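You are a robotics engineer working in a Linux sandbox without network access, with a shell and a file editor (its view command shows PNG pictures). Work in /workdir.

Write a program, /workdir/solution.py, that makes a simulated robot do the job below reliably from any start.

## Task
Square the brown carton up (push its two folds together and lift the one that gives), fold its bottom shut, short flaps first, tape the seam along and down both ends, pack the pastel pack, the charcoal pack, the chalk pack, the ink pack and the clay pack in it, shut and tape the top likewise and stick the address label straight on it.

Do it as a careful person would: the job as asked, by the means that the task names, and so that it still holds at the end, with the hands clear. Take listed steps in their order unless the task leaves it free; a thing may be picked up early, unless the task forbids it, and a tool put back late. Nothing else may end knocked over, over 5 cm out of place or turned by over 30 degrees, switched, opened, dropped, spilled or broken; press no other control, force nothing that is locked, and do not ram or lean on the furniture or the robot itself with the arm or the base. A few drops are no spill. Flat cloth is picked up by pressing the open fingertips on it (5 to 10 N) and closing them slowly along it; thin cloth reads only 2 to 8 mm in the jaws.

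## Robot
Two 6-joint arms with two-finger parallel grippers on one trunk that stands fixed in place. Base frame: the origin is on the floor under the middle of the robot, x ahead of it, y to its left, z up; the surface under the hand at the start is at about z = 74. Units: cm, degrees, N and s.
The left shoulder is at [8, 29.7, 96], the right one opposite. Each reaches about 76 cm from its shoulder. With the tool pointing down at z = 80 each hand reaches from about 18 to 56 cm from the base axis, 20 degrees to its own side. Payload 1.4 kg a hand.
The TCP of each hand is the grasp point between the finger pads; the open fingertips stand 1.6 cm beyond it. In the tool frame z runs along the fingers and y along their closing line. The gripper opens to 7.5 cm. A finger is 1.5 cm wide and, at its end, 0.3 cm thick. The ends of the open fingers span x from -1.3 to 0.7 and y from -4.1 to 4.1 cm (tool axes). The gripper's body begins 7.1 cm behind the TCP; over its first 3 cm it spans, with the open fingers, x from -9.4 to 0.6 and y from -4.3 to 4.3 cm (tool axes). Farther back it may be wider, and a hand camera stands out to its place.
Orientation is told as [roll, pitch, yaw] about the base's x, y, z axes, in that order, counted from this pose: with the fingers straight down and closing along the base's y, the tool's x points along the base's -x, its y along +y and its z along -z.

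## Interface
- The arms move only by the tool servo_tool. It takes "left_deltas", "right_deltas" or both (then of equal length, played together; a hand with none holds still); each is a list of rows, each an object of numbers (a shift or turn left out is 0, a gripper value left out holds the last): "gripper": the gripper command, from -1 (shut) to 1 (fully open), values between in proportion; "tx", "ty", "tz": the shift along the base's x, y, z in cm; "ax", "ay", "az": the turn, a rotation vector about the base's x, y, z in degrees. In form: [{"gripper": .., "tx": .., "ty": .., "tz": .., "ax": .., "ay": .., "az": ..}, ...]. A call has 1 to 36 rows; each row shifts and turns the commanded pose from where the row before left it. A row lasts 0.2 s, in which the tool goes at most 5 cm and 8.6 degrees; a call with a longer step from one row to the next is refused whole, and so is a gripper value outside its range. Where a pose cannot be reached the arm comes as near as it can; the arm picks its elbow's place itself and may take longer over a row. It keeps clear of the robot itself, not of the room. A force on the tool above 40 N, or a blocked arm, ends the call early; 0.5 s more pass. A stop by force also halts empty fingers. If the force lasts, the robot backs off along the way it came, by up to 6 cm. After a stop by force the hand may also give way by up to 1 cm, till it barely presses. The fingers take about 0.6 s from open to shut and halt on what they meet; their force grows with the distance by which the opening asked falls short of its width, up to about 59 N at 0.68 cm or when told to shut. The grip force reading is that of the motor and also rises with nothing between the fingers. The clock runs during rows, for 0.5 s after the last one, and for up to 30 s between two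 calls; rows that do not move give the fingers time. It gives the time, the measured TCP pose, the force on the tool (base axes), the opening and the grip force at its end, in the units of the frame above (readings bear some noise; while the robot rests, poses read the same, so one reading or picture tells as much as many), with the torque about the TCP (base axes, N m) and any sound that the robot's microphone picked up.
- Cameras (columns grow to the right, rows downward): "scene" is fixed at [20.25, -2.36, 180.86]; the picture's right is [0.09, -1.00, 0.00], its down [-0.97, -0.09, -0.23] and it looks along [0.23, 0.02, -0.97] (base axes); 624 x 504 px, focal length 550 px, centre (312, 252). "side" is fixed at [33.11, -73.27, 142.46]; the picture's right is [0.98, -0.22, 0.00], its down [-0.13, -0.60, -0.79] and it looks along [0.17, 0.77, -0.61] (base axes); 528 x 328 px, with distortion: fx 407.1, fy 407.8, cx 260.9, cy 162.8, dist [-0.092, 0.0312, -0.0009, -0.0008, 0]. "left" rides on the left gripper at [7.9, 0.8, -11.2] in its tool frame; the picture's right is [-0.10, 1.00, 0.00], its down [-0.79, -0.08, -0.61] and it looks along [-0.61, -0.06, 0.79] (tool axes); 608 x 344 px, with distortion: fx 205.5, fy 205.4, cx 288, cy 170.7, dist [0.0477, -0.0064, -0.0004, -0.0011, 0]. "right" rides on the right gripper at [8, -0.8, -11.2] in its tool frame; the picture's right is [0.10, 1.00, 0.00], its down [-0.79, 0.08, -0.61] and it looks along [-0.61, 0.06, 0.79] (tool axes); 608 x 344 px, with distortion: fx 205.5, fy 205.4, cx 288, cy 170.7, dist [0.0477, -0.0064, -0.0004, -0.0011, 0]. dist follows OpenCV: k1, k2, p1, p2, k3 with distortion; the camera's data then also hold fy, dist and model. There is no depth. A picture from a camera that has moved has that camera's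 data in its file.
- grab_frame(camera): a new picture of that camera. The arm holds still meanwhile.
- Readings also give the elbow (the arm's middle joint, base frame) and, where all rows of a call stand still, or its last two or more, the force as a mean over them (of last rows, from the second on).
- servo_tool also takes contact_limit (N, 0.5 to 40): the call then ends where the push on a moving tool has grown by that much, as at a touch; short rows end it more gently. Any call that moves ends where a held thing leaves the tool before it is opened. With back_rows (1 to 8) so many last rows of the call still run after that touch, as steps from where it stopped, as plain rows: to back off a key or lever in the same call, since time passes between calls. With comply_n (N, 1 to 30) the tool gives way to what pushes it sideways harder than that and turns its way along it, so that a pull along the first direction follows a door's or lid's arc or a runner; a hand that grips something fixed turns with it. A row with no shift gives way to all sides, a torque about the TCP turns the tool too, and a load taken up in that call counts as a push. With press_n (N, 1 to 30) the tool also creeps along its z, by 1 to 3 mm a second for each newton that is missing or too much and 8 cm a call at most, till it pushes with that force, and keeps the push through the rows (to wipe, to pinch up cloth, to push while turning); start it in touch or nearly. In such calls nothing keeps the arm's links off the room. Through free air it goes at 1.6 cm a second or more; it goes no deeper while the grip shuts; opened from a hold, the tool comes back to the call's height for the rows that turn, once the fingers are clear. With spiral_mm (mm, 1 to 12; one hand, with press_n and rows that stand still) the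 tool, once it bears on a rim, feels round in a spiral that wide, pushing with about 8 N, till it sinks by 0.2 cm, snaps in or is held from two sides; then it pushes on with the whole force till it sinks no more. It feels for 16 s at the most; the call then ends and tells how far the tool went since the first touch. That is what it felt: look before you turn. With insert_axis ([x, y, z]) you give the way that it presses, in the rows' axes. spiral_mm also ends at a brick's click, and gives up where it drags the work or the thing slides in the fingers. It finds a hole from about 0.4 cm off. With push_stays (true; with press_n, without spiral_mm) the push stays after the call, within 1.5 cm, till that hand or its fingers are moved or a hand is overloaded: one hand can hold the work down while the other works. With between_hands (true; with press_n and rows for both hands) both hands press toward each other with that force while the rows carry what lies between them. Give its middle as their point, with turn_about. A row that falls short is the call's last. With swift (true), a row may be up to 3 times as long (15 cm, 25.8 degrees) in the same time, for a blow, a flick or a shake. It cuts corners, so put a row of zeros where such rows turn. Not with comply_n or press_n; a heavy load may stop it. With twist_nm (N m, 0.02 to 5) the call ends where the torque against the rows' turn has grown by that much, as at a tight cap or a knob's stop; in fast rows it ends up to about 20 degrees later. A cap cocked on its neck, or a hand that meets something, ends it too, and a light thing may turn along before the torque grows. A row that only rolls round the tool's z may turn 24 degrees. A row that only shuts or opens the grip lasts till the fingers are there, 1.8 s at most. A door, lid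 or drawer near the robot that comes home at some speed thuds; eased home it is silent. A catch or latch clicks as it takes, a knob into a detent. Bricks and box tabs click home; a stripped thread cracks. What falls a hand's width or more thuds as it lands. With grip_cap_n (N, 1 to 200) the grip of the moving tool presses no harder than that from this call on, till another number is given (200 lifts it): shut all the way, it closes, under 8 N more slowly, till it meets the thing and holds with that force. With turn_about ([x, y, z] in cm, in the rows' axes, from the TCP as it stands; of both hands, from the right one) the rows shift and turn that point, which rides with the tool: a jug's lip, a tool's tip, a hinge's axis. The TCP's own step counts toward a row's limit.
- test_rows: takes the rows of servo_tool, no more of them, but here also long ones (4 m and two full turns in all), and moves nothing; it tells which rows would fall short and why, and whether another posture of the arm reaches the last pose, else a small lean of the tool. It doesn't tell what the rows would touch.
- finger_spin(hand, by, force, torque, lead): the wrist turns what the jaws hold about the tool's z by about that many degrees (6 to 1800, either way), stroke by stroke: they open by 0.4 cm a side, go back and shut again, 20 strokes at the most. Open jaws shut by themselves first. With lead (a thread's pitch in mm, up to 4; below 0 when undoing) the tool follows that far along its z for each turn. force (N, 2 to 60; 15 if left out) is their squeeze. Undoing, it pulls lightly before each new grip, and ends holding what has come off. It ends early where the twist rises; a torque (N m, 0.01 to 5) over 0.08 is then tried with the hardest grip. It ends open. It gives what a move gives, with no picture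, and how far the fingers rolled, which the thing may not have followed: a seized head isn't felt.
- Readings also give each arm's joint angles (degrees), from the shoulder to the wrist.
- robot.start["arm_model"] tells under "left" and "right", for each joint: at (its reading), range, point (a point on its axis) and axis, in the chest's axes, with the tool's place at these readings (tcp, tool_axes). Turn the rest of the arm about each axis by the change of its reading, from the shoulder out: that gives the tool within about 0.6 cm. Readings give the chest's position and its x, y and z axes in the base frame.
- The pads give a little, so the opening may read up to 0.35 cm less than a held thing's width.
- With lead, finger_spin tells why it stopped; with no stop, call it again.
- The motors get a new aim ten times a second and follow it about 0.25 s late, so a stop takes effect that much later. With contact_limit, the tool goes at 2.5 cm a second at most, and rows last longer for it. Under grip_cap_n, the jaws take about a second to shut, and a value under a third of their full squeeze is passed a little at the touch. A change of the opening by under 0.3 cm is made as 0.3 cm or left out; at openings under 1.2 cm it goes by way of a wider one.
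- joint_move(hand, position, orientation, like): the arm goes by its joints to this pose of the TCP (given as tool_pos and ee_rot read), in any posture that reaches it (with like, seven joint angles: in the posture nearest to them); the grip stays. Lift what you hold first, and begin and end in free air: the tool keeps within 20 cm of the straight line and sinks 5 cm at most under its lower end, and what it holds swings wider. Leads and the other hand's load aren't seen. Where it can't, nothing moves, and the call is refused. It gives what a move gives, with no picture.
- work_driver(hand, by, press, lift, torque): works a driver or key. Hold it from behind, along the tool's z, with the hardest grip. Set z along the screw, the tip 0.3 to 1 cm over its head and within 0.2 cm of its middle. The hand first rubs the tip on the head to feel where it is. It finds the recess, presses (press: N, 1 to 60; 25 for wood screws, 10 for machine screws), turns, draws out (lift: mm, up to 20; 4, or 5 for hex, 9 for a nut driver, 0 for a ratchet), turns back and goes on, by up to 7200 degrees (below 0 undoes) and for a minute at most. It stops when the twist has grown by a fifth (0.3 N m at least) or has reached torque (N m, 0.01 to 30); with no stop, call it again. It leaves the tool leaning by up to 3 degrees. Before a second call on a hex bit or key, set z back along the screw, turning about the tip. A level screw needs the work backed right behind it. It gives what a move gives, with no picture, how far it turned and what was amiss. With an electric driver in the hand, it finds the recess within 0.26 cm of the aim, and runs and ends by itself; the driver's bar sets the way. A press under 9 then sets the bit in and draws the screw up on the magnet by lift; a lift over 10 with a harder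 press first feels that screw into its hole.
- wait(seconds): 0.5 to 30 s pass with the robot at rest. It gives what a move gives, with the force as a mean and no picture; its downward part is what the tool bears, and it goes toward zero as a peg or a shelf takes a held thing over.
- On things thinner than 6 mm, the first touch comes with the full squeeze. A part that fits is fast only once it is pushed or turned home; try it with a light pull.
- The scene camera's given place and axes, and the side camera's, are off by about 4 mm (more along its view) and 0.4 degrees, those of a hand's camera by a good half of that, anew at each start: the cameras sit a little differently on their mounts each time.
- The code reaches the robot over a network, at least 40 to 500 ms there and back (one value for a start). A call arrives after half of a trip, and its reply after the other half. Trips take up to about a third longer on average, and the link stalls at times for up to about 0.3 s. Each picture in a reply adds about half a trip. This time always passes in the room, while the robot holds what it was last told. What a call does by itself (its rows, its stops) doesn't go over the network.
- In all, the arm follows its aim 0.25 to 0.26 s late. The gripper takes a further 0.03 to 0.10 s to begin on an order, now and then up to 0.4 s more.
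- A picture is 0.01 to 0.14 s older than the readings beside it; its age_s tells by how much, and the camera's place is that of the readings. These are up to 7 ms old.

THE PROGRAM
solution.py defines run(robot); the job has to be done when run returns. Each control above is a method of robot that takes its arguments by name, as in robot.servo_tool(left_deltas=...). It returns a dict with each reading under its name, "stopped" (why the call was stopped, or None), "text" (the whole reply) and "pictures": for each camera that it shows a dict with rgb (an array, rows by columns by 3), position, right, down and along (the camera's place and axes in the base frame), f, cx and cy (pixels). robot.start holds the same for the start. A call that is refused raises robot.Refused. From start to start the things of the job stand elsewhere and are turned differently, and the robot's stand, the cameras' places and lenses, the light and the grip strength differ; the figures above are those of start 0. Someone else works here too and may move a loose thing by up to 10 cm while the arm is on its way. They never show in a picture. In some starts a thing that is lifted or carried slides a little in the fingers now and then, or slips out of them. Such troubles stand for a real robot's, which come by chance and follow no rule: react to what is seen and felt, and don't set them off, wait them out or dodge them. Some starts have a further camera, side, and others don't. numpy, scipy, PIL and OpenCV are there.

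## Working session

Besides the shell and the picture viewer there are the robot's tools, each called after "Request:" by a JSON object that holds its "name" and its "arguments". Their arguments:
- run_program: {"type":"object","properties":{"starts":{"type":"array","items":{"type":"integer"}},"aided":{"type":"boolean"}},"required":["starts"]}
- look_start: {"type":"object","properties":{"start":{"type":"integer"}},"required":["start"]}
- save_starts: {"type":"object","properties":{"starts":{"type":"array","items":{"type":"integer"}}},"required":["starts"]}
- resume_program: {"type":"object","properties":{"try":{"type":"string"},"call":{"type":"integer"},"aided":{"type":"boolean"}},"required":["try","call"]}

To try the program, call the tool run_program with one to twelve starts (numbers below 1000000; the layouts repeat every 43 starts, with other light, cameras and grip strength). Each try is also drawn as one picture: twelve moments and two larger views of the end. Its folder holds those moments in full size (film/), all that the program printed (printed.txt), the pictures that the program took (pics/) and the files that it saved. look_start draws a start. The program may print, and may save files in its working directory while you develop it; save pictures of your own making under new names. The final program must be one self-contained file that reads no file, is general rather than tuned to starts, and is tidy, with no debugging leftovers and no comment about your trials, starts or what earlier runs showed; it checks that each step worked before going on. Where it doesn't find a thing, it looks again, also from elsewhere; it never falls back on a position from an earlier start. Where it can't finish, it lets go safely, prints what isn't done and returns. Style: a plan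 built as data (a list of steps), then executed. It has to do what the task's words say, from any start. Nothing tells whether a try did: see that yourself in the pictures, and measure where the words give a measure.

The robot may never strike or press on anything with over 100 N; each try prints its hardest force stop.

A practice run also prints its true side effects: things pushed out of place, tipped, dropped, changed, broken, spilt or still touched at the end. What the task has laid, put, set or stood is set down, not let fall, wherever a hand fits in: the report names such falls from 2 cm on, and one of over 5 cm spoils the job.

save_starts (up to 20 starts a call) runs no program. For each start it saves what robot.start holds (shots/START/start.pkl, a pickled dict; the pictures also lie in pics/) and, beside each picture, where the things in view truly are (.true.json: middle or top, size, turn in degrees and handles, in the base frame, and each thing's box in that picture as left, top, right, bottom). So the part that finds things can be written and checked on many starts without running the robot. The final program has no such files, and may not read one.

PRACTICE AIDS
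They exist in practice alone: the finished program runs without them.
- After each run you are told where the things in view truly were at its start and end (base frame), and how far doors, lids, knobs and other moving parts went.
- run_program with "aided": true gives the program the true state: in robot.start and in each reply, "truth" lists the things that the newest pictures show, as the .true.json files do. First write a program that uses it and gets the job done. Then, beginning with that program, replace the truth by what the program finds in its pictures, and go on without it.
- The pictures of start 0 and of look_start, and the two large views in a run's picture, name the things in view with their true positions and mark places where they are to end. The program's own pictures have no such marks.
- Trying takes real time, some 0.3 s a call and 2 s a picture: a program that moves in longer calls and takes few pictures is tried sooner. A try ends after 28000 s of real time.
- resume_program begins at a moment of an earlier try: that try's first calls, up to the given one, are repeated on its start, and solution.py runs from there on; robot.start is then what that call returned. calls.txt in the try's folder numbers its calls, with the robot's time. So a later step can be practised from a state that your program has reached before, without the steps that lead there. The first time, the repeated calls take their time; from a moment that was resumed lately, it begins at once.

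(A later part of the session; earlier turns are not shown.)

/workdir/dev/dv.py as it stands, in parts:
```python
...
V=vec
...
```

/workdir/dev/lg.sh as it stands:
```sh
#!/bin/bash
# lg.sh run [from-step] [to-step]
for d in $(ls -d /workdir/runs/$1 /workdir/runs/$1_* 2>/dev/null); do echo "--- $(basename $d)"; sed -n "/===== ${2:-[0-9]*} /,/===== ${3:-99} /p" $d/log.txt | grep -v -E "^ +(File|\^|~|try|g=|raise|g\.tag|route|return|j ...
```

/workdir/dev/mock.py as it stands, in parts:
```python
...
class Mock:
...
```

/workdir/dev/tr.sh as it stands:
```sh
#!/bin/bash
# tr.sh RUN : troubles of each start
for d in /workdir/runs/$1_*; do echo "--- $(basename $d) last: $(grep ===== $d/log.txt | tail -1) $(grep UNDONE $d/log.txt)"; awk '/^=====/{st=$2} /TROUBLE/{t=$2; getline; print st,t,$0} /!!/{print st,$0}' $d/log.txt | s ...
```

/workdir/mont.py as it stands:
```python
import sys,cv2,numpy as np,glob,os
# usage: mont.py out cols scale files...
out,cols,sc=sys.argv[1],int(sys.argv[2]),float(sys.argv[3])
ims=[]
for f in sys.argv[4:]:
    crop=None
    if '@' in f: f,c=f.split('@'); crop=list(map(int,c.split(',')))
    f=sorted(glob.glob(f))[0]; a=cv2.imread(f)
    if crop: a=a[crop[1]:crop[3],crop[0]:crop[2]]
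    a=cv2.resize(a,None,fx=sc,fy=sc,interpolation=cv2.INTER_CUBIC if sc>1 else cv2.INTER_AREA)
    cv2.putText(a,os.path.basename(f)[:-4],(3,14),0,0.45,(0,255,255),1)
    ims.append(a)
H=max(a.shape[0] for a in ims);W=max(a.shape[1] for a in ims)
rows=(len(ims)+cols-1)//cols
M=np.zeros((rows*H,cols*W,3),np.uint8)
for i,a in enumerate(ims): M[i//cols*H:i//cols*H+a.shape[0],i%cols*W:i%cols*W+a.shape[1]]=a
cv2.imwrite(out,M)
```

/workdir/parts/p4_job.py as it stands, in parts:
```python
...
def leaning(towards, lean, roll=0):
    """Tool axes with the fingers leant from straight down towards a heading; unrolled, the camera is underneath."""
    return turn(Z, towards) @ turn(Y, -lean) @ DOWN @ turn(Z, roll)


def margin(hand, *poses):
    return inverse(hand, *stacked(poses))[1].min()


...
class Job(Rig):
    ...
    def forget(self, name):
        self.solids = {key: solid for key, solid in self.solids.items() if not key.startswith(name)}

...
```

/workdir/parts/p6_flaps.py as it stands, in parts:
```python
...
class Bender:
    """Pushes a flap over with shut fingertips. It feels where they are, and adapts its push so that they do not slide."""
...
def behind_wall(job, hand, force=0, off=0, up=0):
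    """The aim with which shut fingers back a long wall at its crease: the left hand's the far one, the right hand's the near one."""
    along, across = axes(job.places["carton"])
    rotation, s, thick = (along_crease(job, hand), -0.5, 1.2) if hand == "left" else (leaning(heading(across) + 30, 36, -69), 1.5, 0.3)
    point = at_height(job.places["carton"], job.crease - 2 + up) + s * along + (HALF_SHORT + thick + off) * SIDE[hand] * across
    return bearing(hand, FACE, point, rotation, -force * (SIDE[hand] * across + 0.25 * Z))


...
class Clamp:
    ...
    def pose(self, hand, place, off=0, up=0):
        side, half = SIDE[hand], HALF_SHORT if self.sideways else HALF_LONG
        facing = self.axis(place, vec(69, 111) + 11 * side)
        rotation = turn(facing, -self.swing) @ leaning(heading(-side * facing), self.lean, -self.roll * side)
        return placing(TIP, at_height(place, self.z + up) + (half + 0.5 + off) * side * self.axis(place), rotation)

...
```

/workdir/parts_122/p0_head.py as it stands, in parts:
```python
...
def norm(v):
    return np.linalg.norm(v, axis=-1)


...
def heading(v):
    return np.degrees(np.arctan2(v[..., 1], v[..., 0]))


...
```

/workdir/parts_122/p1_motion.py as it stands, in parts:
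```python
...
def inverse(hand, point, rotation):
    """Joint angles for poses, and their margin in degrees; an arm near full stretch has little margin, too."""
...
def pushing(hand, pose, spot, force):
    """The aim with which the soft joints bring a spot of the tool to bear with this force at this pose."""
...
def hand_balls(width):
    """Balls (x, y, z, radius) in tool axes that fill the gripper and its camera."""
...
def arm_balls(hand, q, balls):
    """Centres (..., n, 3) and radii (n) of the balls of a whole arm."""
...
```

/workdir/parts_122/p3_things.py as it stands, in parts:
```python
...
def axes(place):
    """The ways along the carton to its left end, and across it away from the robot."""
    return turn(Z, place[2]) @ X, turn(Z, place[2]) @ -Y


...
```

View /workdir/v/m.png

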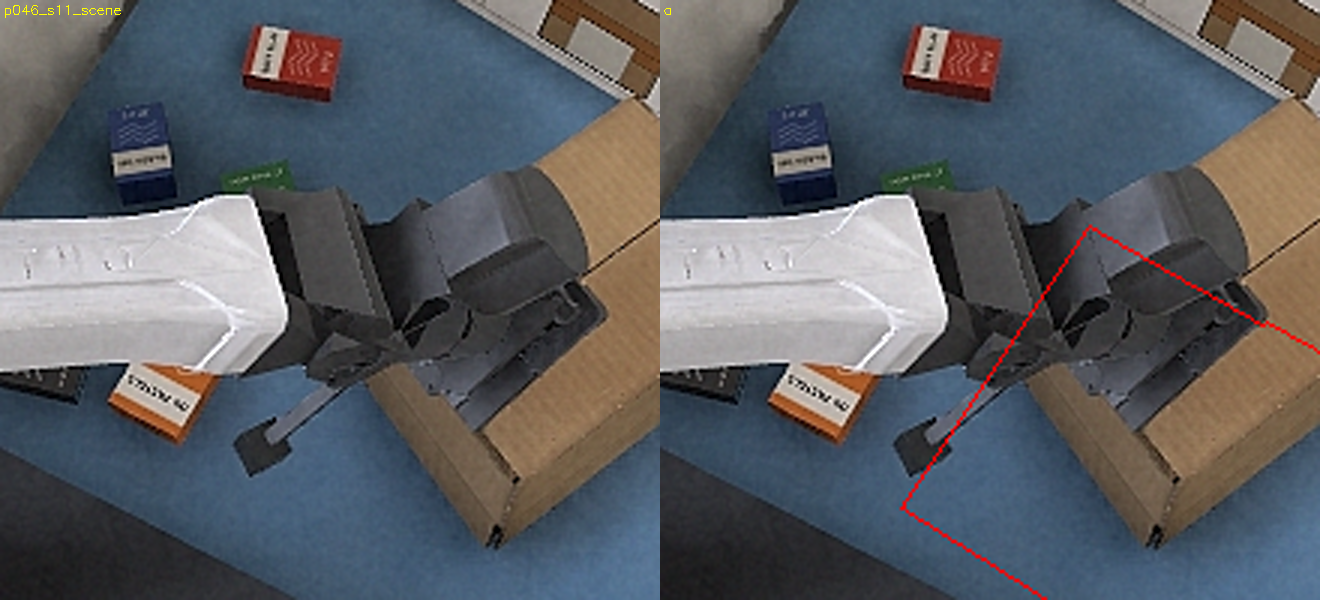

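```bash
cd /workdir/dev; export OMP_NUM_THREADS=1; cat > t7.py <<'E'
import dv
from mock import *
m=Mock(1); g=dv.Job(m); g.forget('things'); g.front=20
def comp(h,pose,spot,A):
    C=np.array([(lambda p:p[0]+p[1]@spot)(pushing(h,pose,spot,a*0.5))-(pose[0]+pose[1]@spot) for a in A])*2
    return C@np.array(A).T
def gap2(pl,pr):
    ql,qr=inverse('left',*pl)[0],inverse('right',*pr)[0]; b=hand_balls(0)
    a,ra=arm_balls('left',ql,b); c,rc=arm_balls('right',qr,b)
    return (norm(a[:,None]-c[None])-ra[:,None]-rc[None]).min()
for crease,yaw in((BOTTOM_UP,153),(UPRIGHT,153)):
  g.crease=crease; g.places['carton']=V(40.5,0,yaw,90)
  al,ac=axes(g.places['carton'])
  for dh,lean,roll in((30,36,-69),(0,36,-80),(0,36,80),(-20,36,80),(-20,36,-80),(-20,36,60),(-40,42,50),(-60,45,30),(-75,45,15),(0,42,0),(0,50,0),(-20,42,20)):
    dv.Bender.contact=lambda s,a:(leaning(heading(ac)+dh,lean,roll),TIP)
    b=dv.Bender(g,'near'); A=[-b.out,Z,b.edge]
    s=''
    for a,F in((23,8.3),(35,8.6),(45,9),(54,9.6),(63,9.8),(90,8)):
        p=b.aim(a,F); s+=' %s'%(((p[0]+p[1]@TIP-b.hinge)@np.array(A).T).round(1))
    W=b.way()[1]+[b.aim(90),b.aim(90,9),b.aim(45,9)]
    print(crease,dh,lean,roll,'m',round(margin(b.hand,*W)),'g%.1f'%min(gap2(behind_wall(g,'left'),p) for p in W),comp(b.hand,b.aim(45),TIP,A).round(2)[[0,0,1],[0,1,1]],s)
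  print('left backing',margin('left',behind_wall(g,'left'),behind_wall(g,'left',0,2.5,3)),'right backing',margin('right',behind_wall(g,'right'),behind_wall(g,'right',0,2.5,3)))
E
python3 t7.py; python3 t6.py | grep " 53 m"
```

```text
91.3 30 36 -69 m 1 g7.8 [0.54 0.33 0.47]  [4.4 5.7 0.2] [ 4.6  4.1 -0. ] [ 4.4  2.6 -0.2] [ 4.   1.  -0.4] [ 3.3 -0.5 -0.6] [ 1.4 -3.7 -1. ]
91.3 0 36 -80 m 11 g6.9 [0.56 0.43 0.64]  [ 5.1  6.5 -0.7] [ 5.1  4.5 -1. ] [ 4.8  2.7 -1.3] [ 4.2  0.9 -1.6] [ 3.4 -0.8 -1.8] [ 1.2 -4.3 -1.8]
91.3 0 36 80 m 35 g8.1 [0.43 0.3  0.49]  [4.6 6.  0.4] [4.9 4.4 0.3] [4.8 2.8 0.2] [ 4.5  1.2 -0. ] [ 4.  -0.3 -0.2] [ 2.3 -3.5 -0.7]
91.3 -20 36 80 m 43 g7.8 [0.46 0.38 0.58]  [ 4.6  6.3 -0.1] [ 4.7  4.5 -0.3] [ 4.5  2.7 -0.5] [ 4.1  1.  -0.8] [ 3.4 -0.6 -1. ] [ 1.6 -4.  -1.4]
91.3 -20 36 -80 m 35 g4.8 [0.6  0.39 0.62]  [ 5.6  6.3 -1.1] [ 5.6  4.4 -1.4] [ 5.3  2.6 -1.7] [ 4.7  0.8 -2. ] [ 3.8 -0.9 -2.1] [ 1.5 -4.2 -1.8]
91.3 -20 36 60 m 40 g7.1 [0.5  0.37 0.55]  [ 4.9  6.4 -0. ] [ 5.1  4.6 -0.3] [ 4.9  2.9 -0.5] [ 4.4  1.2 -0.7] [ 3.7 -0.4 -1. ] [ 1.7 -3.8 -1.3]
91.3 -40 42 50 m 47 g6.6 [0.54 0.43 0.65]  [ 5.   6.4 -0.7] [ 5.   4.5 -1. ] [ 4.7  2.6 -1.3] [ 4.1  0.8 -1.6] [ 3.3 -0.9 -1.8] [ 1.2 -4.4 -1.8]
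91.3 -60 45 30 m 43 g5.0 [0.63 0.37 0.59]  [ 5.8  6.3 -1.2] [ 5.9  4.5 -1.5] [ 5.6  2.7 -1.7] [ 5.   1.  -1.9] [ 4.2 -0.7 -2.1] [ 1.7 -4.  -1.7]
91.3 -75 45 15 m 33 g2.3 [0.67 0.26 0.48]  [ 6.6  5.9 -1.2] [ 6.8  4.3 -1.5] [ 6.6  2.7 -1.7] [ 6.2  1.2 -1.9] [ 5.4 -0.3 -2. ] [ 2.7 -3.3 -1.6]
91.3 0 42 0 m 39 g5.0 [0.51 0.37 0.53]  [ 5.   6.3 -0.1] [ 5.1  4.6 -0.3] [ 4.9  2.9 -0.6] [ 4.5  1.3 -0.8] [ 3.8 -0.3 -1.1] [ 1.8 -3.7 -1.4]
91.3 0 50 0 m 47 g6.3 [0.42 0.38 0.62]  [ 4.3  6.2 -0.2] [ 4.4  4.3 -0.5] [ 4.2  2.5 -0.8] [ 3.8  0.8 -1. ] [ 3.1 -0.9 -1.3] [ 1.6 -4.3 -1.6]
91.3 -20 42 20 m 43 g5.8 [0.53 0.4  0.58]  [ 5.   6.4 -0.4] [ 5.1  4.6 -0.7] [ 4.8  2.8 -0.9] [ 4.3  1.1 -1.2] [ 3.5 -0.6 -1.4] [ 1.5 -4.  -1.6]
left backing 47.92461014866042 right backing 1.0
83.9 30 36 -69 m 1 g7.8 [0.58 0.38 0.45]  [4.5 6.2 0.3] [4.6 4.6 0. ] [ 4.4  3.  -0.2] [ 3.9  1.4 -0.5] [ 3.1 -0.1 -0.8] [ 1.  -3.5 -1.3]
83.9 0 36 -80 m 11 g6.9 [0.61 0.48 0.61]  [ 5.3  7.  -0.6] [ 5.2  5.1 -1. ] [ 4.8  3.2 -1.3] [ 4.1  1.4 -1.6] [ 3.2 -0.4 -1.9] [ 0.9 -4.1 -1.9]
83.9 0 36 80 m 44 g8.1 [0.46 0.34 0.47]  [4.7 6.4 0.5] [4.9 4.8 0.3] [4.8 3.2 0.1] [ 4.4  1.6 -0.1] [ 3.8  0.1 -0.4] [ 2.  -3.3 -1. ]
83.9 -20 36 80 m 43 g7.8 [0.51 0.43 0.56]  [4.7 6.7 0. ] [ 4.8  4.9 -0.3] [ 4.5  3.2 -0.6] [ 4.   1.5 -0.9] [ 3.2 -0.2 -1.2] [ 1.3 -3.8 -1.6]
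83.9 -20 36 -80 m 35 g4.8 [0.65 0.45 0.59]  [ 5.8  6.9 -1.1] [ 5.7  5.  -1.4] [ 5.3  3.2 -1.7] [ 4.6  1.4 -2. ] [ 3.7 -0.4 -2.2] [ 1.1 -4.  -1.9]
83.9 -20 36 60 m 46 g7.1 [0.55 0.42 0.53]  [5.1 6.8 0. ] [ 5.1  5.1 -0.2] [ 4.8  3.4 -0.5] [ 4.3  1.7 -0.8] [ 3.5  0.  -1.1] [ 1.4 -3.5 -1.5]
83.9 -40 42 50 m 37 g6.6 [0.59 0.48 0.62]  [ 5.1  7.  -0.7] [ 5.1  5.  -1. ] [ 4.7  3.2 -1.3] [ 4.   1.3 -1.6] [ 3.1 -0.5 -1.9] [ 0.8 -4.1 -1.9]
83.9 -60 45 30 m 40 g5.0 [0.68 0.43 0.56]  [ 6.   6.9 -1.1] [ 6.   5.  -1.4] [ 5.6  3.2 -1.7] [ 4.9  1.5 -2. ] [ 4.  -0.2 -2.1] [ 1.3 -3.7 -1.8]
83.9 -75 45 15 m 42 g2.3 [0.73 0.32 0.46]  [ 6.8  6.5 -1.1] [ 6.9  4.8 -1.4] [ 6.6  3.2 -1.7] [ 6.1  1.6 -1.9] [ 5.2  0.1 -2.1] [ 2.3 -3.1 -1.7]
83.9 0 42 0 m 47 g5.0 [0.56 0.42 0.51]  [5.2 6.8 0. ] [ 5.2  5.1 -0.3] [ 4.9  3.4 -0.6] [ 4.4  1.7 -0.9] [ 3.6  0.1 -1.2] [ 1.4 -3.5 -1.6]
83.9 0 50 0 m 39 g6.3 [0.47 0.43 0.59]  [ 4.4  6.6 -0.1] [ 4.5  4.8 -0.5] [ 4.2  3.  -0.8] [ 3.7  1.3 -1.1] [ 3.  -0.4 -1.4] [ 1.2 -4.  -1.8]
83.9 -20 42 20 m 42 g5.8 [0.57 0.45 0.56]  [ 5.2  6.9 -0.3] [ 5.1  5.1 -0.6] [ 4.8  3.3 -0.9] [ 4.2  1.6 -1.2] [ 3.3 -0.1 -1.5] [ 1.2 -3.7 -1.8]
left backing 41.64387673245332 right backing 1.0
91.3 108 53 m 25 [ 0.69 -0.21  0.68]  23:[8.4 2.1] 35:[9.3 0.6] 45:[ 9.8 -0.9] 54:[11.  -2.8] 63:[ 9.8 -3.4] 90:[ 6.6 -4. ]
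83.9 92 53 m 20 [ 0.73 -0.25  0.58]  23:[8.8 2.3] 35:[9.9 0.8] 45:[10.4 -0.5] 54:[11.8 -2.2] 63:[10.5 -2.7] 90:[ 6.9 -3.3]
91.3 130 53 m 40 [ 0.62 -0.11  0.76]  23:[7.5 2.3] 35:[8.2 0.6] 45:[ 8.5 -1. ] 54:[ 9.2 -3.1] 63:[ 8.2 -3.7] 90:[ 5.6 -4.5]
91.3 150 53 m 49 [0.6  0.05 0.73]  23:[6.8 3.3] 35:[7.2 1.5] 45:[ 7.2 -0.1] 54:[ 7.4 -2.3] 63:[ 6.4 -3. ] 90:[ 4.2 -4.3]
83.9 150 53 m 43 [0.61 0.06 0.69]  23:[6.8 3.5] 35:[7.2 1.8] 45:[7.2 0.2] 54:[ 7.3 -1.9] 63:[ 6.3 -2.7] 90:[ 4.1 -4. ]
```

```bash
cd /workdir/dev; W=210 ./lg.sh 123_start2 9 13 | head -70 | tail -60; W=200 ./tr.sh 123 | grep -A12 -E "start(22|3) "
```

```text
--- 123_start2
===== 9 fold the bottom's far long flap
[169 t308] seek carton [39.4 -0.2 104.3 89.1] err [-0.4 -0.4 0.3] fb-3 lb94 rb94
[171 t312] seek carton [39.4 -0.2 104.3 89.2] err [-0.4 -0.4 0.3] fb-3 lb94 rb94
[178 t325] far 23 24 5.2 0.3 8.3 0.0 -0.4 | c [39.3 0.3 87.1] yaw nan fb20 lb94 rb94
[180 t326] far 34 29 5.0 0.3 8.6 0.2 -0.5 | c [39.2 0.3 87.1] yaw nan fb25 lb94 rb94
[182 t328] far 39 31 4.7 0.4 9.5 0.3 -0.5 | c [39.2 0.3 86.9] yaw nan bt4 fb27 lb94 rb94
[184 t329] far 41 44 4.6 0.7 10.8 0.5 -0.5 | c [39. 0.5 86.8] yaw nan bt5 fb45 lb94 rb94
[186 t331] far 54 94 10.6 2.1 10.9 0.6 0.4 | c [40.2 1.5 86.6] yaw nan fb53 lb94 rb95
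TROUBLE [188] Failed fold_long:193 > finish:141
Could not fold the bottom's far long flap: the fingers slid off the far flap
 !! [192] ['left hand out of reach, approached as far as the arm can: row 19 (row 19: the arm would meet the other arm; short by 0.7 cm and 6.0 degrees)']
 !! [193] ['left hand out of reach, approached as far as the arm can: row 1 (row 1: the arm would meet the other arm; short by 0.8 cm and 8.0 degrees)']
 !! [194] ['left hand out of reach, approached as far as the arm can: row 1 (row 1: the arm would meet the other arm; short by 0.8 cm and 6.0 degrees)']
 !! [195] ['left hand out of reach, approached as far as the arm can: row 1 (row 1: the arm would meet the other arm; short by 0.6 cm and 5.0 degrees)']
TROUBLE [195] Failed let_go:115 > park:62 > travel:311 > play:216
Could not let go: the move was stopped: out of reach
 !! [197] ['left hand out of reach, approached as far as the arm can: row 1 (row 1: joint 4 at its end (1 is at the shoulder); short by 0.7 cm and 0.0 degrees)']
 !! [198] ['left hand out of reach, approached as far as the arm can: row 1 (row 1: joint 4 at its end (1 is at the shoulder); short by 1.2 cm and 3.0 degrees)']
 !! [199] ['left hand out of reach, approached as far as the arm can: row 2 (row 2: joint 4 at its end (1 is at the shoulder); short by 2.2 cm and 7.0 degrees)']
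===== 9 fold the bottom's far long flap
[203 t364] seek carton [39.7 1. 109.6 89.8] 
 !! [204] ['right hand out of reach, approached as far as the arm can: row 27 (row 27: the arm would meet the other arm; short by 2.4 cm and 4.0 degrees)']
[206 t371] seek carton [39.7 1. 109.9 90. ] err [-0.6 -0.6 nan] fb42 lb94 rb94
 !! [207] ['right hand out of reach, approached as far as the arm can: row 3 (row 3: the arm would meet the other arm; short by 1.0 cm and 0.0 degrees)']
 !! [209] ['right hand out of reach, approached as far as the arm can: row 1 (row 1: the arm would meet the other arm; short by 1.6 cm and 0.0 degrees)']
 !! [210] ['right hand out of reach, approached as far as the arm can: row 1 (row 1: the arm would meet the other arm; short by 1.6 cm and 0.0 degrees)']
TROUBLE [210] Failed fold_long:188 > settle:258 > shift:247 > line:244 > follow:241 > play:216
Could not fold the bottom's far long flap: the move was stopped: out of reach
===== 9 fold the bottom's far long flap
[218 t392] seek carton [39.6 1. 110.2 90.3] 
 !! [219] ['right hand out of reach, approached as far as the arm can: row 31 (row 31: the arm would meet the other arm; short by 1.2 cm and 2.0 degrees)']
TROUBLE [221] Refused fold_long:184 > travel:313 > rejoin:225 > call:18 > call:175 > call:68 > _answer:54
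it found no way there; nothing moved
--- 123_start22 last: ===== 26 put the gun back UNDONE []
5    !! [107] stopped in row 6 (left hand): the force on the tool passed its limit at 59 N (the readings are from after the 
5 [107] the move was stopped: stopped in row 6 (left hand): the force on the tool passed its limit at 59 N (the readings are from after the stop); the commanded pose is now the measured one
5 [188] neither fold gave
9    !! [380] ['right hand out of reach, approached as far as the arm can: row 2 (row 2: joint 4 at its end (1 is at the shoulder); short by 4.4 cm and 5.0 degrees)']
9 [380] the move was stopped: out of reach
--- 123_start3 last: ===== 9 fold the bottom's far long flap 
9 [193] the fingers slid off the far flap
9    !! [197] ['left hand out of reach, approached as far as the arm can: row 16 (row 16: the arm would meet the other arm; short by 3.1 cm and 3.0 degrees)']
9 [197] the move was stopped: out of reach
9    !! [199] ['left hand out of reach, approached as far as the arm can: row 3 (row 3: joint 4 at its end (1 is at the shoulder); short by 0.9 cm and 2.0 degrees)']
9    !! [200] ['left hand out of reach, approached as far as the arm can: row 2 (row 2: joint 4 at its end (1 is at the shoulder); short by 1.3 cm and 3.0 degrees)']
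9    !! [202] ['left hand out of reach, approached as far as the arm can: row 12 (row 12: the arm would meet the other arm; short by 2.1 cm and 4.0 degrees)']
9    !! [203] ['left hand out of reach, approached as far as the arm can: row 1 (row 1: the arm would meet the other arm; short by 2.3 cm and 5.0 degrees)']
9 [203] the move was stopped: out of reach
9    !! [205] ['right hand out of reach, approached as far as the arm can: row 9 (row 9: the arm would meet the other arm; short by 4.5 cm and 4.0 degrees)']
9 [205] the move was stopped: out of reach
--- 123_start30 last: ===== 26 put the gun back UNDONE ["fold the bottom's far long flap", "fold the bottom's near long flap", 'tape the bottom', "check the bottom's tape", 'turn it over', 'pack the pastel pack', 'pack the charcoal pack', 'pack the chalk pack', 'pack the ink pack', 'pack the clay pack', "fold the top's right short flap", "fold the top's left short flap", "fold the top's far long flap", "fold the top's near long flap", 'tape the top', "check the top's tape", 'stick the label on']
9 [208] the fingers slid off the far flap
```

```bash
cd /workdir/dev; for s in 22 7 13; do W=190 ./lg.sh 123_start$s 5 6 | grep -E "opening 88|leant|bent|!!|TROUBLE|Could| l t|tube" | head -12; done; for s in 2 3 4 8 16 30 37; do W=190 ./lg.sh 123_start$s 5 6 | grep -E "opening 88|leant|bent|seek tube"|head -4; done
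```

```text
[101 t171] opening 88 [-0.2 0.5 0.5] [0. 1.8 0.3] | c [39.4 3.1 87.3] yaw 91 shear 105 
[106 t180] leant [0. 0.6 17. ] | c [38.9 -1.3 82.2] yaw 92 shear 135 
 !! [107] stopped in row 6 (left hand): the force on the tool passed its limit at 59 N (the readings are from after the 
[107] l t183.2 p[39.2 -6.8 87.3] e[0.1 -5.3 -2.6] r[-6. -1. -1.] m25 F[-0.3 1.8 2.6] w3.48
TROUBLE [107] Failed square:243 > set_creases:221 > line:244 > follow:241 > play:216
Could not square the carton up: the move was stopped: stopped in row 6 (left hand): the force on the tool passed its limit at 59 N (the readings are from after the stop); the commanded pose 
TROUBLE [188] Failed square:249
Could not square the carton up: neither fold gave
[311 t520] opening 88 [0.3 0.7 0.3] [0. 1.2 -0.1] | c [40.1 3.3 87.8] yaw 91 shear 107 
[316 t529] leant [-0.1 0.6 17. ] | c [40.1 -0.9 82.2] yaw 90 
[319 t552] bent [-0.5 -3. 10.8] | c [39.8 -1.2 79.6] yaw 78 
[321 t556] seek tube [39.7 -7.4 79.7 88. ] err [0.3 -0.1 -1.3] 
[92 t177] opening 88 [0.1 0.2 0.4] [0. 1.4 0.3] | c [40.4 2.8 87.4] yaw 91 shear 104 
[97 t187] leant [0.3 0.4 17.4] | c [40.4 -1.8 82.2] yaw 93 shear 135 
 !! [98] stopped in row 6 (left hand): the force on the tool passed its limit at 68 N (the readings are from after the 
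[98] l t190.6 p[39.7 -7.2 87.7] e[0.3 -5.5 -2.2] r[-7. -2. -0.] m25 F[-0.8 2. 3.4] w3.51
TROUBLE [98] Failed square:243 > set_creases:221 > line:244 > follow:241 > play:216
Could not square the carton up: the move was stopped: stopped in row 6 (left hand): the force on the tool passed its limit at 68 N (the readings are from after the stop); the commanded pose 
TROUBLE [109] Failed square:235 > slide_flat:74 > travel:302 > route:27 > route:279
Could not square the carton up: the left arm cannot reach [61. 12. 81.]
 !! [120] stopped in row 17 (left hand): the force on the tool passed its limit at 66 N (the readings are from after the
[120] l t239.3 p[51.6 7.5 87.2] e[14. 1.6 6.5] r[-5. -16. 9.] m39 F[-0.8 0. 0.1] w0.0
TROUBLE [120] Failed square:235 > slide_flat:74 > travel:311 > play:216
Could not square the carton up: the move was stopped: stopped in row 17 (left hand): the force on the tool passed its limit at 66 N (the readings are from after the stop); the commanded pose
[103 t174] opening 88 [0.3 0.3 0.1] [0. 1.4 0.3] | c [40.3 2.7 87. ] yaw 90 shear 102 
[108 t183] leant [0.5 -1. 18.4] | c [40.4 -4.8 82.7] yaw 91 shear 130 
[111 t206] bent [1.1 -6.3 14.4] | c [40.5 -7.8 81.5] yaw 92 shear 135 
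TROUBLE [112] Failed square:243 > set_creases:228
Could not square the carton up: the carton got away while its creases were bent
[117 t218] seek tube [39.1 -7.1 89.9 89.8] err [-0.4 0.8 -0.1] 
[103 t171] opening 88 [-0. 0.6 0.5] [0. 2. 0.3] | c [39. 4.2 87.4] yaw 94 shear 106 
[108 t180] leant [-0. 0.4 17.5] | c [38.5 -0.1 82. ] yaw 92 shear 135 
[111 t203] bent [-0.4 -1.4 11.2] | c [37.6 2. 79.6] yaw 94 shear 135 
[113 t207] seek tube [38.2 -6.5 92.6 87.7] err [-0.4 -1. -1.4] 
[104 t212] opening 88 [-0.1 1.4 0.4] [0. 0.7 -0.2] | c [38.6 5.2 85.3] yaw 94 
[109 t222] leant [-0. 0.9 16.1] | c [38.7 -1.5 82.2] yaw 95 shear 135 
[112 t246] bent [-0.4 -1.2 11.2] | c [38.3 -2.9 79.6] yaw 97 shear 135 
[114 t251] seek tube [39.8 -11.9 96.5 89.6] err [0.4 -0.8 0.5] 
[92 t185] opening 88 [0.4 0.3 0.4] [0. 1.6 0.3] | c [41.3 3. 87.2] yaw 88 shear 103 
[97 t195] leant [0.1 0.4 17.3] | c [41.3 -1.4 82.2] yaw 90 shear 135 
[100 t219] bent [-0.4 -2.7 10.8] | c [40.6 -0.1 79.6] yaw 90 shear 135 
[102 t224] seek tube [40.4 -9.7 93.9 91.5] err [-0.8 1.2 -0.1] 
[103 t173] opening 88 [0.2 1. 0.7] [0. 1.6 -0.1] | c [39.9 4.3 87.3] yaw 92 shear 107 
[108 t181] leant [0.2 0.4 17.3] | c [39.8 -0.1 82.1] yaw 91 shear 135 
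[111 t204] bent [-0.4 -1.8 11. ] | c [39.4 1.7 79.6] yaw 88 shear 135 
[113 t208] seek tube [40.6 -5.4 90.7 89.7] err [0.7 -0.2 0.7] 
[197 t362] opening 88 [-0.4 -0.1 -0.7] [0. 0.1 1. ] | c [42.1 2.4 85.2] yaw 92 shear 98 
[202 t371] leant [-0.2 0.6 16. ] | c [42.4 -6. 82.4] yaw 96 shear 133 
[205 t394] bent [0.4 -3.9 11.8] | c [42.8 -9.9 81.1] yaw 96 shear 135 
[207 t398] seek tube [42.7 -12.7 84.2 113.8] err [-0.2 3.9 -1.8] shear 108 
[125 t212] opening 88 [-0.6 0.2 0.3] [0. 1.9 0.3] | c [39.8 2.9 87.2] yaw 91 shear 106 
[130 t221] leant [-0. 0.1 17.3] | c [39. -2.5 82.1] yaw 90 shear 135 
[133 t244] bent [-0.4 -2.9 10.9] | c [38.8 -1.5 79.6] yaw 85 shear 135 
[135 t247] seek tube [39. -7.6 86.5 88.6] err [0.3 0.2 -0.5] 
[113 t199] opening 88 [-0.3 0.6 0.6] [0. 1.6 0.3] | c [37.7 2.8 87.2] yaw 105 shear 104 
[118 t208] leant [-0.1 0.9 17.1] | c [37. -1.8 82.2] yaw 90 shear 135 
[121 t231] bent [-0.3 -2.4 10.7] | c [36. -0.7 79.6] yaw 93 shear 135 
[123 t235] seek tube [36.2 -6.7 94.1 87.7] err [-0.5 0.4 1.1] 
```

```bash
cd /workdir/dev; W=190 ./lg.sh 123_start16 5 6 | grep -v -E "opening|seek (pastel|char|chalk|ink|clay)" | head -40;  W=190 ./lg.sh 123_start22 5 6 | grep -v -E "opening|seek (pastel|char|chalk|ink|clay)" | sed -n 14,60p; grep -h "touch" ../runs/12[0-3]_*/log.txt | sed -E 's/ +/ /g' | cut -c1-110
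```

```text
--- 123_start16
===== 5 square the carton up
[57 t101] seek flat [49.8 -1.7 90.1] err [-0.7 0.3 0.1]
[57 t101] flat goal [49.8 -1.7 90.1] [46. -1. 98.] [8.1 3. ] [6.5 -1.5] 
[60 t109] seek flat [49.8 -1.4 90.1] err [-0.7 0.6 0.1]
[68 t123] seek flat [46.9 -0.2 98.4] err [-0.7 0.5 0.4]
[68 t123] flat goal [46.9 -0.2 98.4] [46. -1. 98.] [7.4 -1.5] [6.5 -1.5] 
[71 t135] seek flat [47. -0.6 98.1] err [-0.6 0.1 0.1]
[73 t140] touch -1.5 7.5 [[43.4 18.7 74.8], [48.5 -20.6 73.7]] [-3.4 2.6 7.1] [1.9 0.4 5.4] 
[75 t144] height 0.3 
[77 t147] gaps 8 [32.3 26.8] | c [47.8 5.4 74.6] yaw 97 shear 2 
[82 t155] seek flat [47. 6. 97.] err [-0.8 0.7 -0. ]
[82 t155] flat goal [47. 6. 97.] [44. 5. 91.] [5.8 -1.5] [5.1 -1.5] 
[85 t160] seek flat [47.1 5.4 96.9] err [-0.7 0.1 -0.1]
[87 t165] touch -1.5 6.4 [[43.6 25.1 74.8], [48.4 -14.4 73.7]] [-2. 3.6 8.6] [0.7 1.3 5.4] 
[98 t179] height 0.8 
[100 t182] gaps 8 [31.8 25.7] | c [47.4 11.4 74.6] yaw 97 shear 2 
[105 t190] seek flat [46.7 12.1 96.8] err [-0.8 0.6 -0.2]
[105 t190] flat goal [46.7 12.1 96.8] [44. 5. 91.] [16.9 -3. ] [5.1 -1.5] 
[108 t199] seek flat [46.7 12. 96.7] err [-0.8 0.6 -0.3]
[116 t213] seek flat [43.9 5.5 91.1] err [-1.1 0.4 0.1]
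[116 t213] flat goal [43.9 5.5 91.1] [44. 3. 91.] [2. 0.] [0. 0.] 
[119 t223] seek flat [44. 5.7 91.1] err [-1. 0.6 0.1]
[127 t237] seek flat [44.2 3.5 89.4] err [-1. 0.3 0.4]
[127 t237] flat goal [44.2 3.5 89.4] [44.2 3.5 89.4] [0. 0.] [0. 0.] 
[130 t247] seek flat [44.2 3.1 88.9] err [-0.9 -0.1 -0.1]
[132 t252] touch 0 0.0 [[45.2 23.2 73.6], [44. -16.7 73.8]] [-2.8 0.9 3.3] [2. 1.2 5.2] 
[140 t263] height 0.8 
[142 t266] gaps 8 [31.3 24.6] | c [45.6 8.4 74.6] yaw 90 shear 2 
TROUBLE [146] Failed square:249
Could not square the carton up: neither fold gave
===== 5 square the carton up
[152 t284] seek flat [44.6 8.6 90. ] err [-1. 0.2 -0. ]
[152 t284] flat goal [44.6 8.6 90. ] [44. 3. 91.] [5.8 -3. ] [0. 0.] 
[155 t292] seek flat [44.6 8.9 90.2] err [-1. 0.5 0.2]
[163 t307] seek flat [44.4 3.7 90.8] err [-0.8 0.3 0.8]
[163 t307] flat goal [44.4 3.7 90.8] [44.4 3.7 90.8] [0. 0.] [0. 0.] 
[166 t317] seek flat [44.2 3.3 90.1] err [-1. -0.1 0.1]
[168 t322] touch 0 0.0 [[44.5 23.4 73.6], [44.5 -16.5 73.7]] [1.6 2.3 3.2] [1.4 0.7 6.7] 
[170 t326] height 0.1 
[107] l t183.2 p[39.2 -6.8 87.3] e[0.1 -5.3 -2.6] r[-6. -1. -1.] m25 F[-0.3 1.8 2.6] w3.48
[107] r t183.2 p[11.7 -47.4 98.8] e[0.7 -0.4 -0.2] r[-0. -1. -0.] m9 F[0.4 0.5 -0.5] w0.0
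TROUBLE [107] Failed square:243 > set_creases:221 > line:244 > follow:241 > play:216
Could not square the carton up: the move was stopped: stopped in row 6 (left hand): the force on the tool passed its limit at 59 N (the readings are from after the stop); the commanded pose 
===== 5 square the carton up
[112 t191] seek flat None 
[113 t191] seek flat None 
[114 t191] seek flat None 
[116 t196] seek flat [39. -6.6 87.6] err [1.9 -14.3 -1.4]
[116 t196] flat goal [39. -6.6 87.6] [39. -6.6 87.6] [0. 0.] [0. 0.] 
[119 t204] seek flat [38.2 8. 88. ] err [1. 0.3 -1. ]
[122 t208] seek flat [37.2 2.7 87.9] err [0.6 -6.7 -2.1]
[125 t211] seek flat [37.4 2.1 88.9] err [0.8 -7. -1.1]
[127 t217] touch 3 4.8 [[41.2 22. 73.9], [40.2 -17.9 73.6]] [0.5 2.9 6.5] [0.1 0.5 5.1] 
[132 t223] straddled 0.1 | c [36.6 1.6 81.8] yaw 90 
[134 t227] height 0.5 
[136 t230] gaps 8 [31.6 27.7] | c [36.6 2. 85.2] yaw 97 shear 114 
[141 t238] seek flat [38.2 -0.1 89.4] err [0.9 -7.6 -2.6]
[141 t238] flat goal [38.2 -0.1 89.4] [38.2 -0.1 89.4] [0. 0.] [0. 0.] 
[144 t242] seek flat [38.7 0.1 91.2] err [1.5 -7.4 -0.8]
[146 t248] touch 0 0.0 [[38.5 20. 73.9], [39.1 -20. 73.6]] [-1.1 0.7 3.9] [0.8 -0.9 6.3] 
[152 t256] height 0.9 
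[154 t259] gaps 8 [32.8 28.3] | c [37.6 1.9 81.8] yaw 96 
[159 t266] seek flat [38.5 2. 93.4] err [1.7 -7.3 -2.6]
[159 t266] flat goal [38.5 2. 93.4] [40. -1. 91.] [4.8 0. ] [0. 0.] 
[162 t271] seek flat [37.7 0.5 89. ] err [0.6 -7.5 -3. ]
[163 t271] seek flat [37.6 0.5 89. ] err [0.5 -7.5 -3. ]
[163 t271] flat goal [37.6 0.5 89. ] [38. -1. 91.] [1.2 0. ] [0. 0.] 
[166 t277] seek flat [40.1 12.3 73.5] err [2.5 -0.7 -7.5]
[169 t281] seek flat [36.6 8.5 80.3] err [-0.9 -5.5 -0.7]
[172 t286] seek flat [36.8 8.3 81.8] err [-0.7 -5.5 0.8]
[174 t292] touch 3 0.9 [[42.8 27.7 73.9], [37. -11.9 73.6]] [-0.8 -0.4 5.7] [0.3 1. 6.2] 
[182 t302] height 0.8 
[184 t305] gaps 8 [31.6 26.6] | c [37.6 10.4 81.8] yaw 93 
TROUBLE [188] Failed square:249
Could not square the carton up: neither fold gave
===== 5 square the carton up
[194 t324] seek flat None 
[195 t324] seek flat None 
[196 t324] seek flat None 
[198 t329] seek flat [40. 3. 88.3] err [2.7 -12.2 -4.7]
[198 t329] flat goal [40. 3. 88.3] [40. 1. 84.] [0.9 3. ] [0. 0.] 
[201 t335] seek flat None 
[203 t341] touch 3 0.9 [[43.7 23. 73.8], [42.8 -17.1 73.6]] [-1.3 1. 4.6] [1.4 -1.1 5.7] 
[205 t345] height 0.4 
[207 t348] gaps 8 [32.5 27.1] | c [37. 6.4 81.7] yaw 90 shear 77 
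[212 t356] seek flat [38.8 2.4 90. ] err [1.8 -7.2 1. ]
[73 t135] touch -1.5 0.4 [[35.1 18.8 73.9], [ 40.9 -20.8 73.8]] [-0.7 2. 6.8] [ 0.6 -0.7 6.4] 
[73 t140] touch -1.5 7.5 [[43.4 18.7 74.8], [ 48.5 -20.6 73.7]] [-3.4 2.6 7.1] [1.9 0.4 5.4] 
[87 t165] touch -1.5 6.4 [[43.6 25.1 74.8], [ 48.4 -14.4 73.7]] [-2. 3.6 8.6] [0.7 1.3 5.4] 
[132 t252] touch 0 0.0 [[45.2 23.2 73.6], [ 44. -16.7 73.8]] [-2.8 0.9 3.3] [2. 1.2 5.2] 
[168 t322] touch 0 0.0 [[44.5 23.4 73.6], [ 44.5 -16.5 73.7]] [1.6 2.3 3.2] [1.4 0.7 6.7] 
[73 t131] touch 0 0.1 [[34.2 19.2 74.3], [ 37.7 -20.2 73.9]] [0.4 2.8 8.4] [2.2 0. 5.4] 
[71 t130] touch 0 0.0 [[36. 18.1 73.9], [ 35.5 -21.7 73.6]] [0.3 2.9 5.2] [-0.5 -0.2 5.6] 
[127 t217] touch 3 4.8 [[41.2 22. 73.9], [ 40.2 -17.9 73.6]] [0.5 2.9 6.5] [0.1 0.5 5.1] 
[146 t248] touch 0 0.0 [[38.5 20. 73.9], [ 39.1 -20. 73.6]] [-1.1 0.7 3.9] [ 0.8 -0.9 6.3] 
[174 t292] touch 3 0.9 [[42.8 27.7 73.9], [ 37. -11.9 73.6]] [-0.8 -0.4 5.7] [0.3 1. 6.2] 
[203 t341] touch 3 0.9 [[43.7 23. 73.8], [ 42.8 -17.1 73.6]] [-1.3 1. 4.6] [ 1.4 -1.1 5.7] 
[232 t393] touch 0 0.0 [[41.3 15.4 73.8], [ 37.2 -24.3 73.6]] [0.2 1.7 5.2] [ 0.6 -0.9 6.3] 
[279 t478] touch -1.5 5.1 [[30.7 23.9 74. ], [ 31.7 -16. 73.6]] [-0.3 2.3 8.4] [ 1.3 -1.5 5.9] 
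[73 t161] touch 1.5 0.4 [[32.8 17. 73.9], [ 41.9 -21.8 73.4]] [-1. 4.4 9.1] [-0.3 0.9 1.9] 
[93 t170] touch -3 0.8 [[36.6 13.7 74. ], [ 38.8 -26.2 73.7]] [0. 3.7 8.1] [ 0.7 -1.1 4.6] 
[85 t160] touch 1.5 0.4 [[34.8 19.2 73.9], [ 35.4 -20.7 74.2]] [-0.7 2.5 5.5] [1.2 0.2 8.1] 
[61 t132] touch 0 0.5 [[40.1 18.3 74.2], [ 39.6 -21.6 73.8]] [0. 1.8 5.9] [0.9 0.3 6.9] 
[60 t126] touch 0 0.0 [[40.6 18.6 73.9], [ 36.9 -21.1 73.6]] [1.8 1.1 4.6] [ 0.1 -0.4 4.5] 
[71 t131] touch -1.5 0.4 [[33.6 15.8 74.1], [ 30. -23.9 73.8]] [0. 4.1 8.1] [1.1 0.4 7.8] 
```

```bash
cd /workdir; ls runs/123_start16/ | grep -E "_s05_" | grep png | head -8; python3 mont.py v/m.png 2 1.2 shots/16/pics/*scene.png runs/123_start16/$(ls runs/123_start16/ | grep -E "_s05_" | grep png | sed -n 4p)
```

```text
p022_s05_scene.png
p023_s05_scene.png
p024_s05_scene.png
p025_s05_scene.png
p026_s05_scene.png
p027_s05_scene.png
p028_s05_scene.png
p029_s05_scene.png
```

View /workdir/v/m.png

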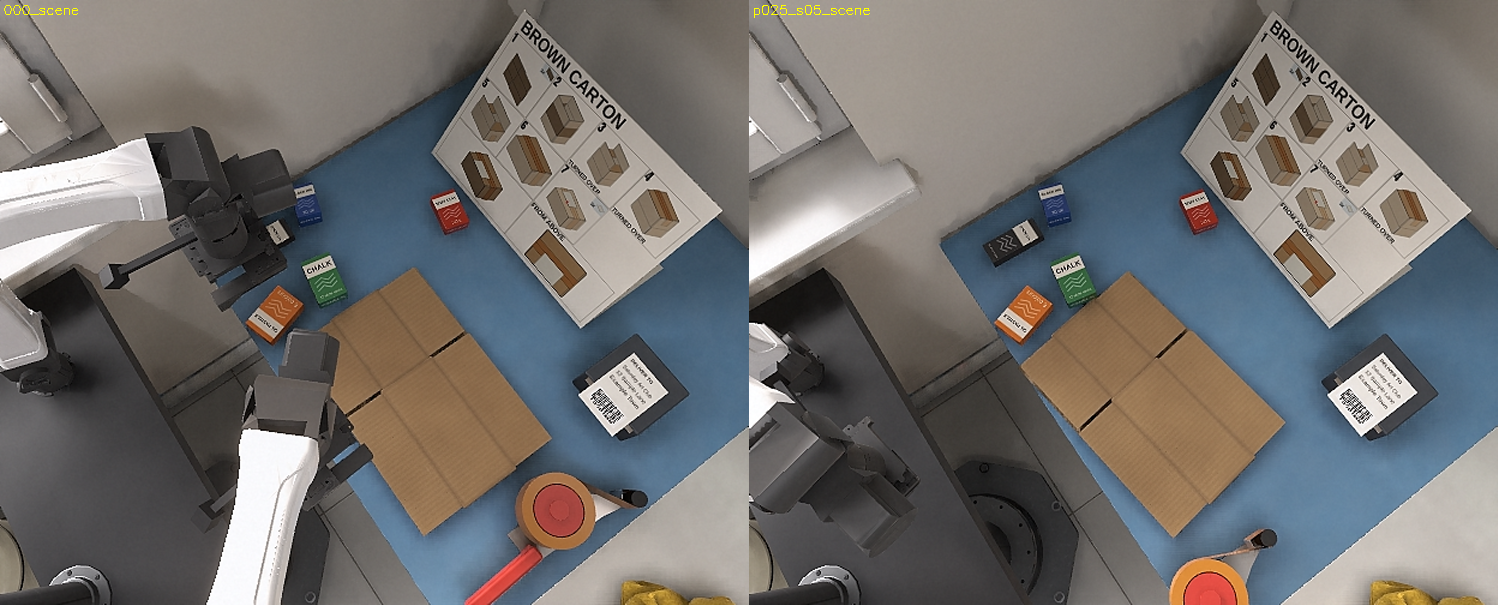

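```bash
cd /workdir/dev; cat mock2.py; cat showcol.py | head -30
```

```text
"""kinematic dry run of the whole plan on the saved layouts: least joint margin, gap to solids and to the other arm per step"""
import dv, inspect
from mock import *
L=pickle.load(open('/workdir/dev/layouts.pkl','rb'))
dv.pushing=lambda h,pose,spot,f: pose
dv.contrast=lambda *a: float(inspect.stack()[3].function!='turn_over' and inspect.stack()[2].function!='turn_over')
dv.find_pack=lambda *a: None; dv.inside=lambda *a: True; dv.find_label=lambda *a: None
class FV:
    focal=0
    def share(s,*a): return 1,100
class MJob(dv.Job):
    def view(s,camera='scene'): return FV()
    def seek(s,view,name):
        p=s.places[name]
        if name in('tube','carton') and len(p)==3: p=np.r_[p,90]
        s.note(name,p); return True
    def seek_near(s,name): return 0
    def spot(s,h,spot):
        p=dv.Job.spot(s,h,spot); f=inspect.stack()[1].function
        if f=='feel': return p+0.3*Z*np.sign(s.crease+6-p[2])*0
        if f=='tip' and p[2]>83: p=p-2*Y
        if f=='go' and (p-V(*s.work,0))@axes(s.places['carton'])[0]>10.5 and p[2]>s.crease: p=p-3*Z
        if f=='go' and (p-V(*s.work,0))@axes(s.places['carton'])[0]<-12 and p[2]>s.crease+1: p=p+2*axes(s.places['carton'])[0]
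        return p
    def grip(s,h,width,**k):
        f=inspect.stack()[1]; s.robot.held[h]=0
        if width==0: s.robot.held[h]={'stand_up':.3,'hold_flap':.3,'take_gun':2.2,'take_label':0}.get(f.function) if f.function!='seize' else PACKS[f.frame.f_locals['name']][1][1]
        dv.Job.grip(s,h,width,**k)
    def play(s,paths,widths=None,hold=0,**k):
        fn=[f.function for f in inspect.stack()[1:7] if f.function not in('line','follow','shift','settle','grip','go','carry_ends','press','squeeze')]; fn=fn[0] if fn[0]!='travel' else fn[1]+'>'
        n=max(len(p) for p in paths.values()); Q={}
        for h in SIDE:
            P=paths.get(h,[s.aim[h]]); P=P+P[-1:]*(n-len(P)); Q[h]=inverse(h,np.array([p[0] for p in P]),np.array([p[1] for p in P]))
        W={h:(widths or {}).get(h,s.width(h)) for h in SIDE}
        B={h:arm_balls(h,Q[h][0],hand_balls(W[h])) for h in SIDE}
        s.rec('arm',fn,(norm(B['left'][0][:,:,None]-B['right'][0][:,None])-B['left'][1][:,None]-B['right'][1]).min())
        for h in paths:
            s.rec('m'+h[0],fn,Q[h][1].min())
            for name,so in s.solids.items():
                if name in('table','carton') or name.startswith('gun') and fn in('take_gun','put_gun') or name in PACKS and fn in('seize','drag') or name=='feeder' and fn=='take_label': continue
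                c,r=arm_balls(h,Q[h][0],np.vstack([hand_balls(W[h]),s.load[h]])); s.rec(name,fn,(block_distance(so,c)-r).min())
        try: return dv.Job.play(s,paths,widths,hold,**k)
        except dv.Failed:
            for h in paths: s.robot.P[h]=s.aim[h]=paths[h][-1]
            s.reading=s.robot.reply()
    def rec(s,k,fn,v):
        if v<{'arm':1.0 if fn in('nothing',) else 3.5,'ml':1,'mr':1}.get(k,0): key=fn+':'+k.rstrip(' 0126'); s.bad[key]=min(s.bad.get(key,9),round(float(v),1))
def dry(n,first=3,last=99,verbose=False):
    m=Mock(n); g=MJob(m); g.bad={}; g.front,so,P=L[n]; g.solids.update(so); g.forget('things')
    for k,p in P.items(): g.note(k,p.copy())
    g.work=dv.choose_work_place(g); g.park(*SIDE); out='%d f%.0f W%s'%(n,g.front,g.work.astype(int))
    for i,(words,step,*args) in list(enumerate(dv.PLAN))[first:last+1]:
        g.bad={}; t=m.t
        try: step(g,*args)
        except dv.Failed as e: g.bad['FAIL']=str(e)[:50]; g.load=dict.fromkeys(SIDE,NO_LOAD)
        if step is dv.pack: g.forget(args[0])
        if verbose: print(i,words,round(m.t-t),g.bad)
        if g.bad: out+=' |%d '%i+' '.join('%s %s'%kv for kv in g.bad.items())
    print(out,'t%d'%m.t,flush=True); return g
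if __name__=='__main__':
    a=sys.argv[1:]; last=int(os.environ.get('LAST',99))
    for n in map(int,a): dry(n,last=last,verbose=len(a)==1)
from dv import *
PAL=dict(mat=(230,190,150),grey=(140,140,140),brown=(40,90,150),orange=(0,150,255),yellow=(0,255,255),red=(0,0,255),green=(0,200,0),blue=(200,0,0),dark=(0,0,0),white=(255,255,255),hidden=(200,0,200))
def paint(v): return np.array([PAL[c] for c in COLOURS],'u1')[v.colours]
def fake(S):
    return Rig(type('R',(),{'start':S}))
def shot(n): return pickle.load(open(f'/workdir/shots/{n}/start.pkl','rb'))
def sheet(ims,cols,out='/workdir/v/a.png',scale=1):
    h=max(i.shape[0] for i in ims); w=max(i.shape[1] for i in ims); ims=[np.pad(i,((0,h-i.shape[0]),(0,w-i.shape[1]),(0,0))) for i in ims]
    while len(ims)%cols: ims.append(ims[0]*0)
    a=np.vstack([np.hstack(ims[i:i+cols]) for i in range(0,len(ims),cols)]); cv2.imwrite(out,cv2.resize(a,None,fx=scale,fy=scale,interpolation=cv2.INTER_AREA if scale<1 else cv2.INTER_NEAREST))
if __name__=='__main__':
    ims=[]
    for a in sys.argv[1:]:
        n,cam=a.split(':'); S=shot(int(n)); t=time.time(); v=View(S['pictures'][cam],fake(S)); print(time.time()-t); ims+=[v.rgb[:,:,::-1],paint(v)]
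    sheet(ims,4,scale=0.62)
def load(f):
    D=pickle.load(open(f,'rb')); g=Job(type('R',(),{'start':D['r']})); cam=f[:-4].split('_')[-1]
    g.truth={t['name']:t for t in D.get('truth') or []}; g.places=D.get('places',{}); g.offset=D.get('offset',0); g.aim=D['aim']
    return g,View(D['P'],g,g.offset if cam=='scene' else 0)
def draw(v,parts,im,col=(0,255,0)):
    for p in parts: cv2.polylines(im,[cv2.convexHull((v.project(p)*16).astype('i4'))],True,col,1,cv2.LINE_AA,4)
def bgr(v): return v.rgb[:,:,::-1].copy()
```

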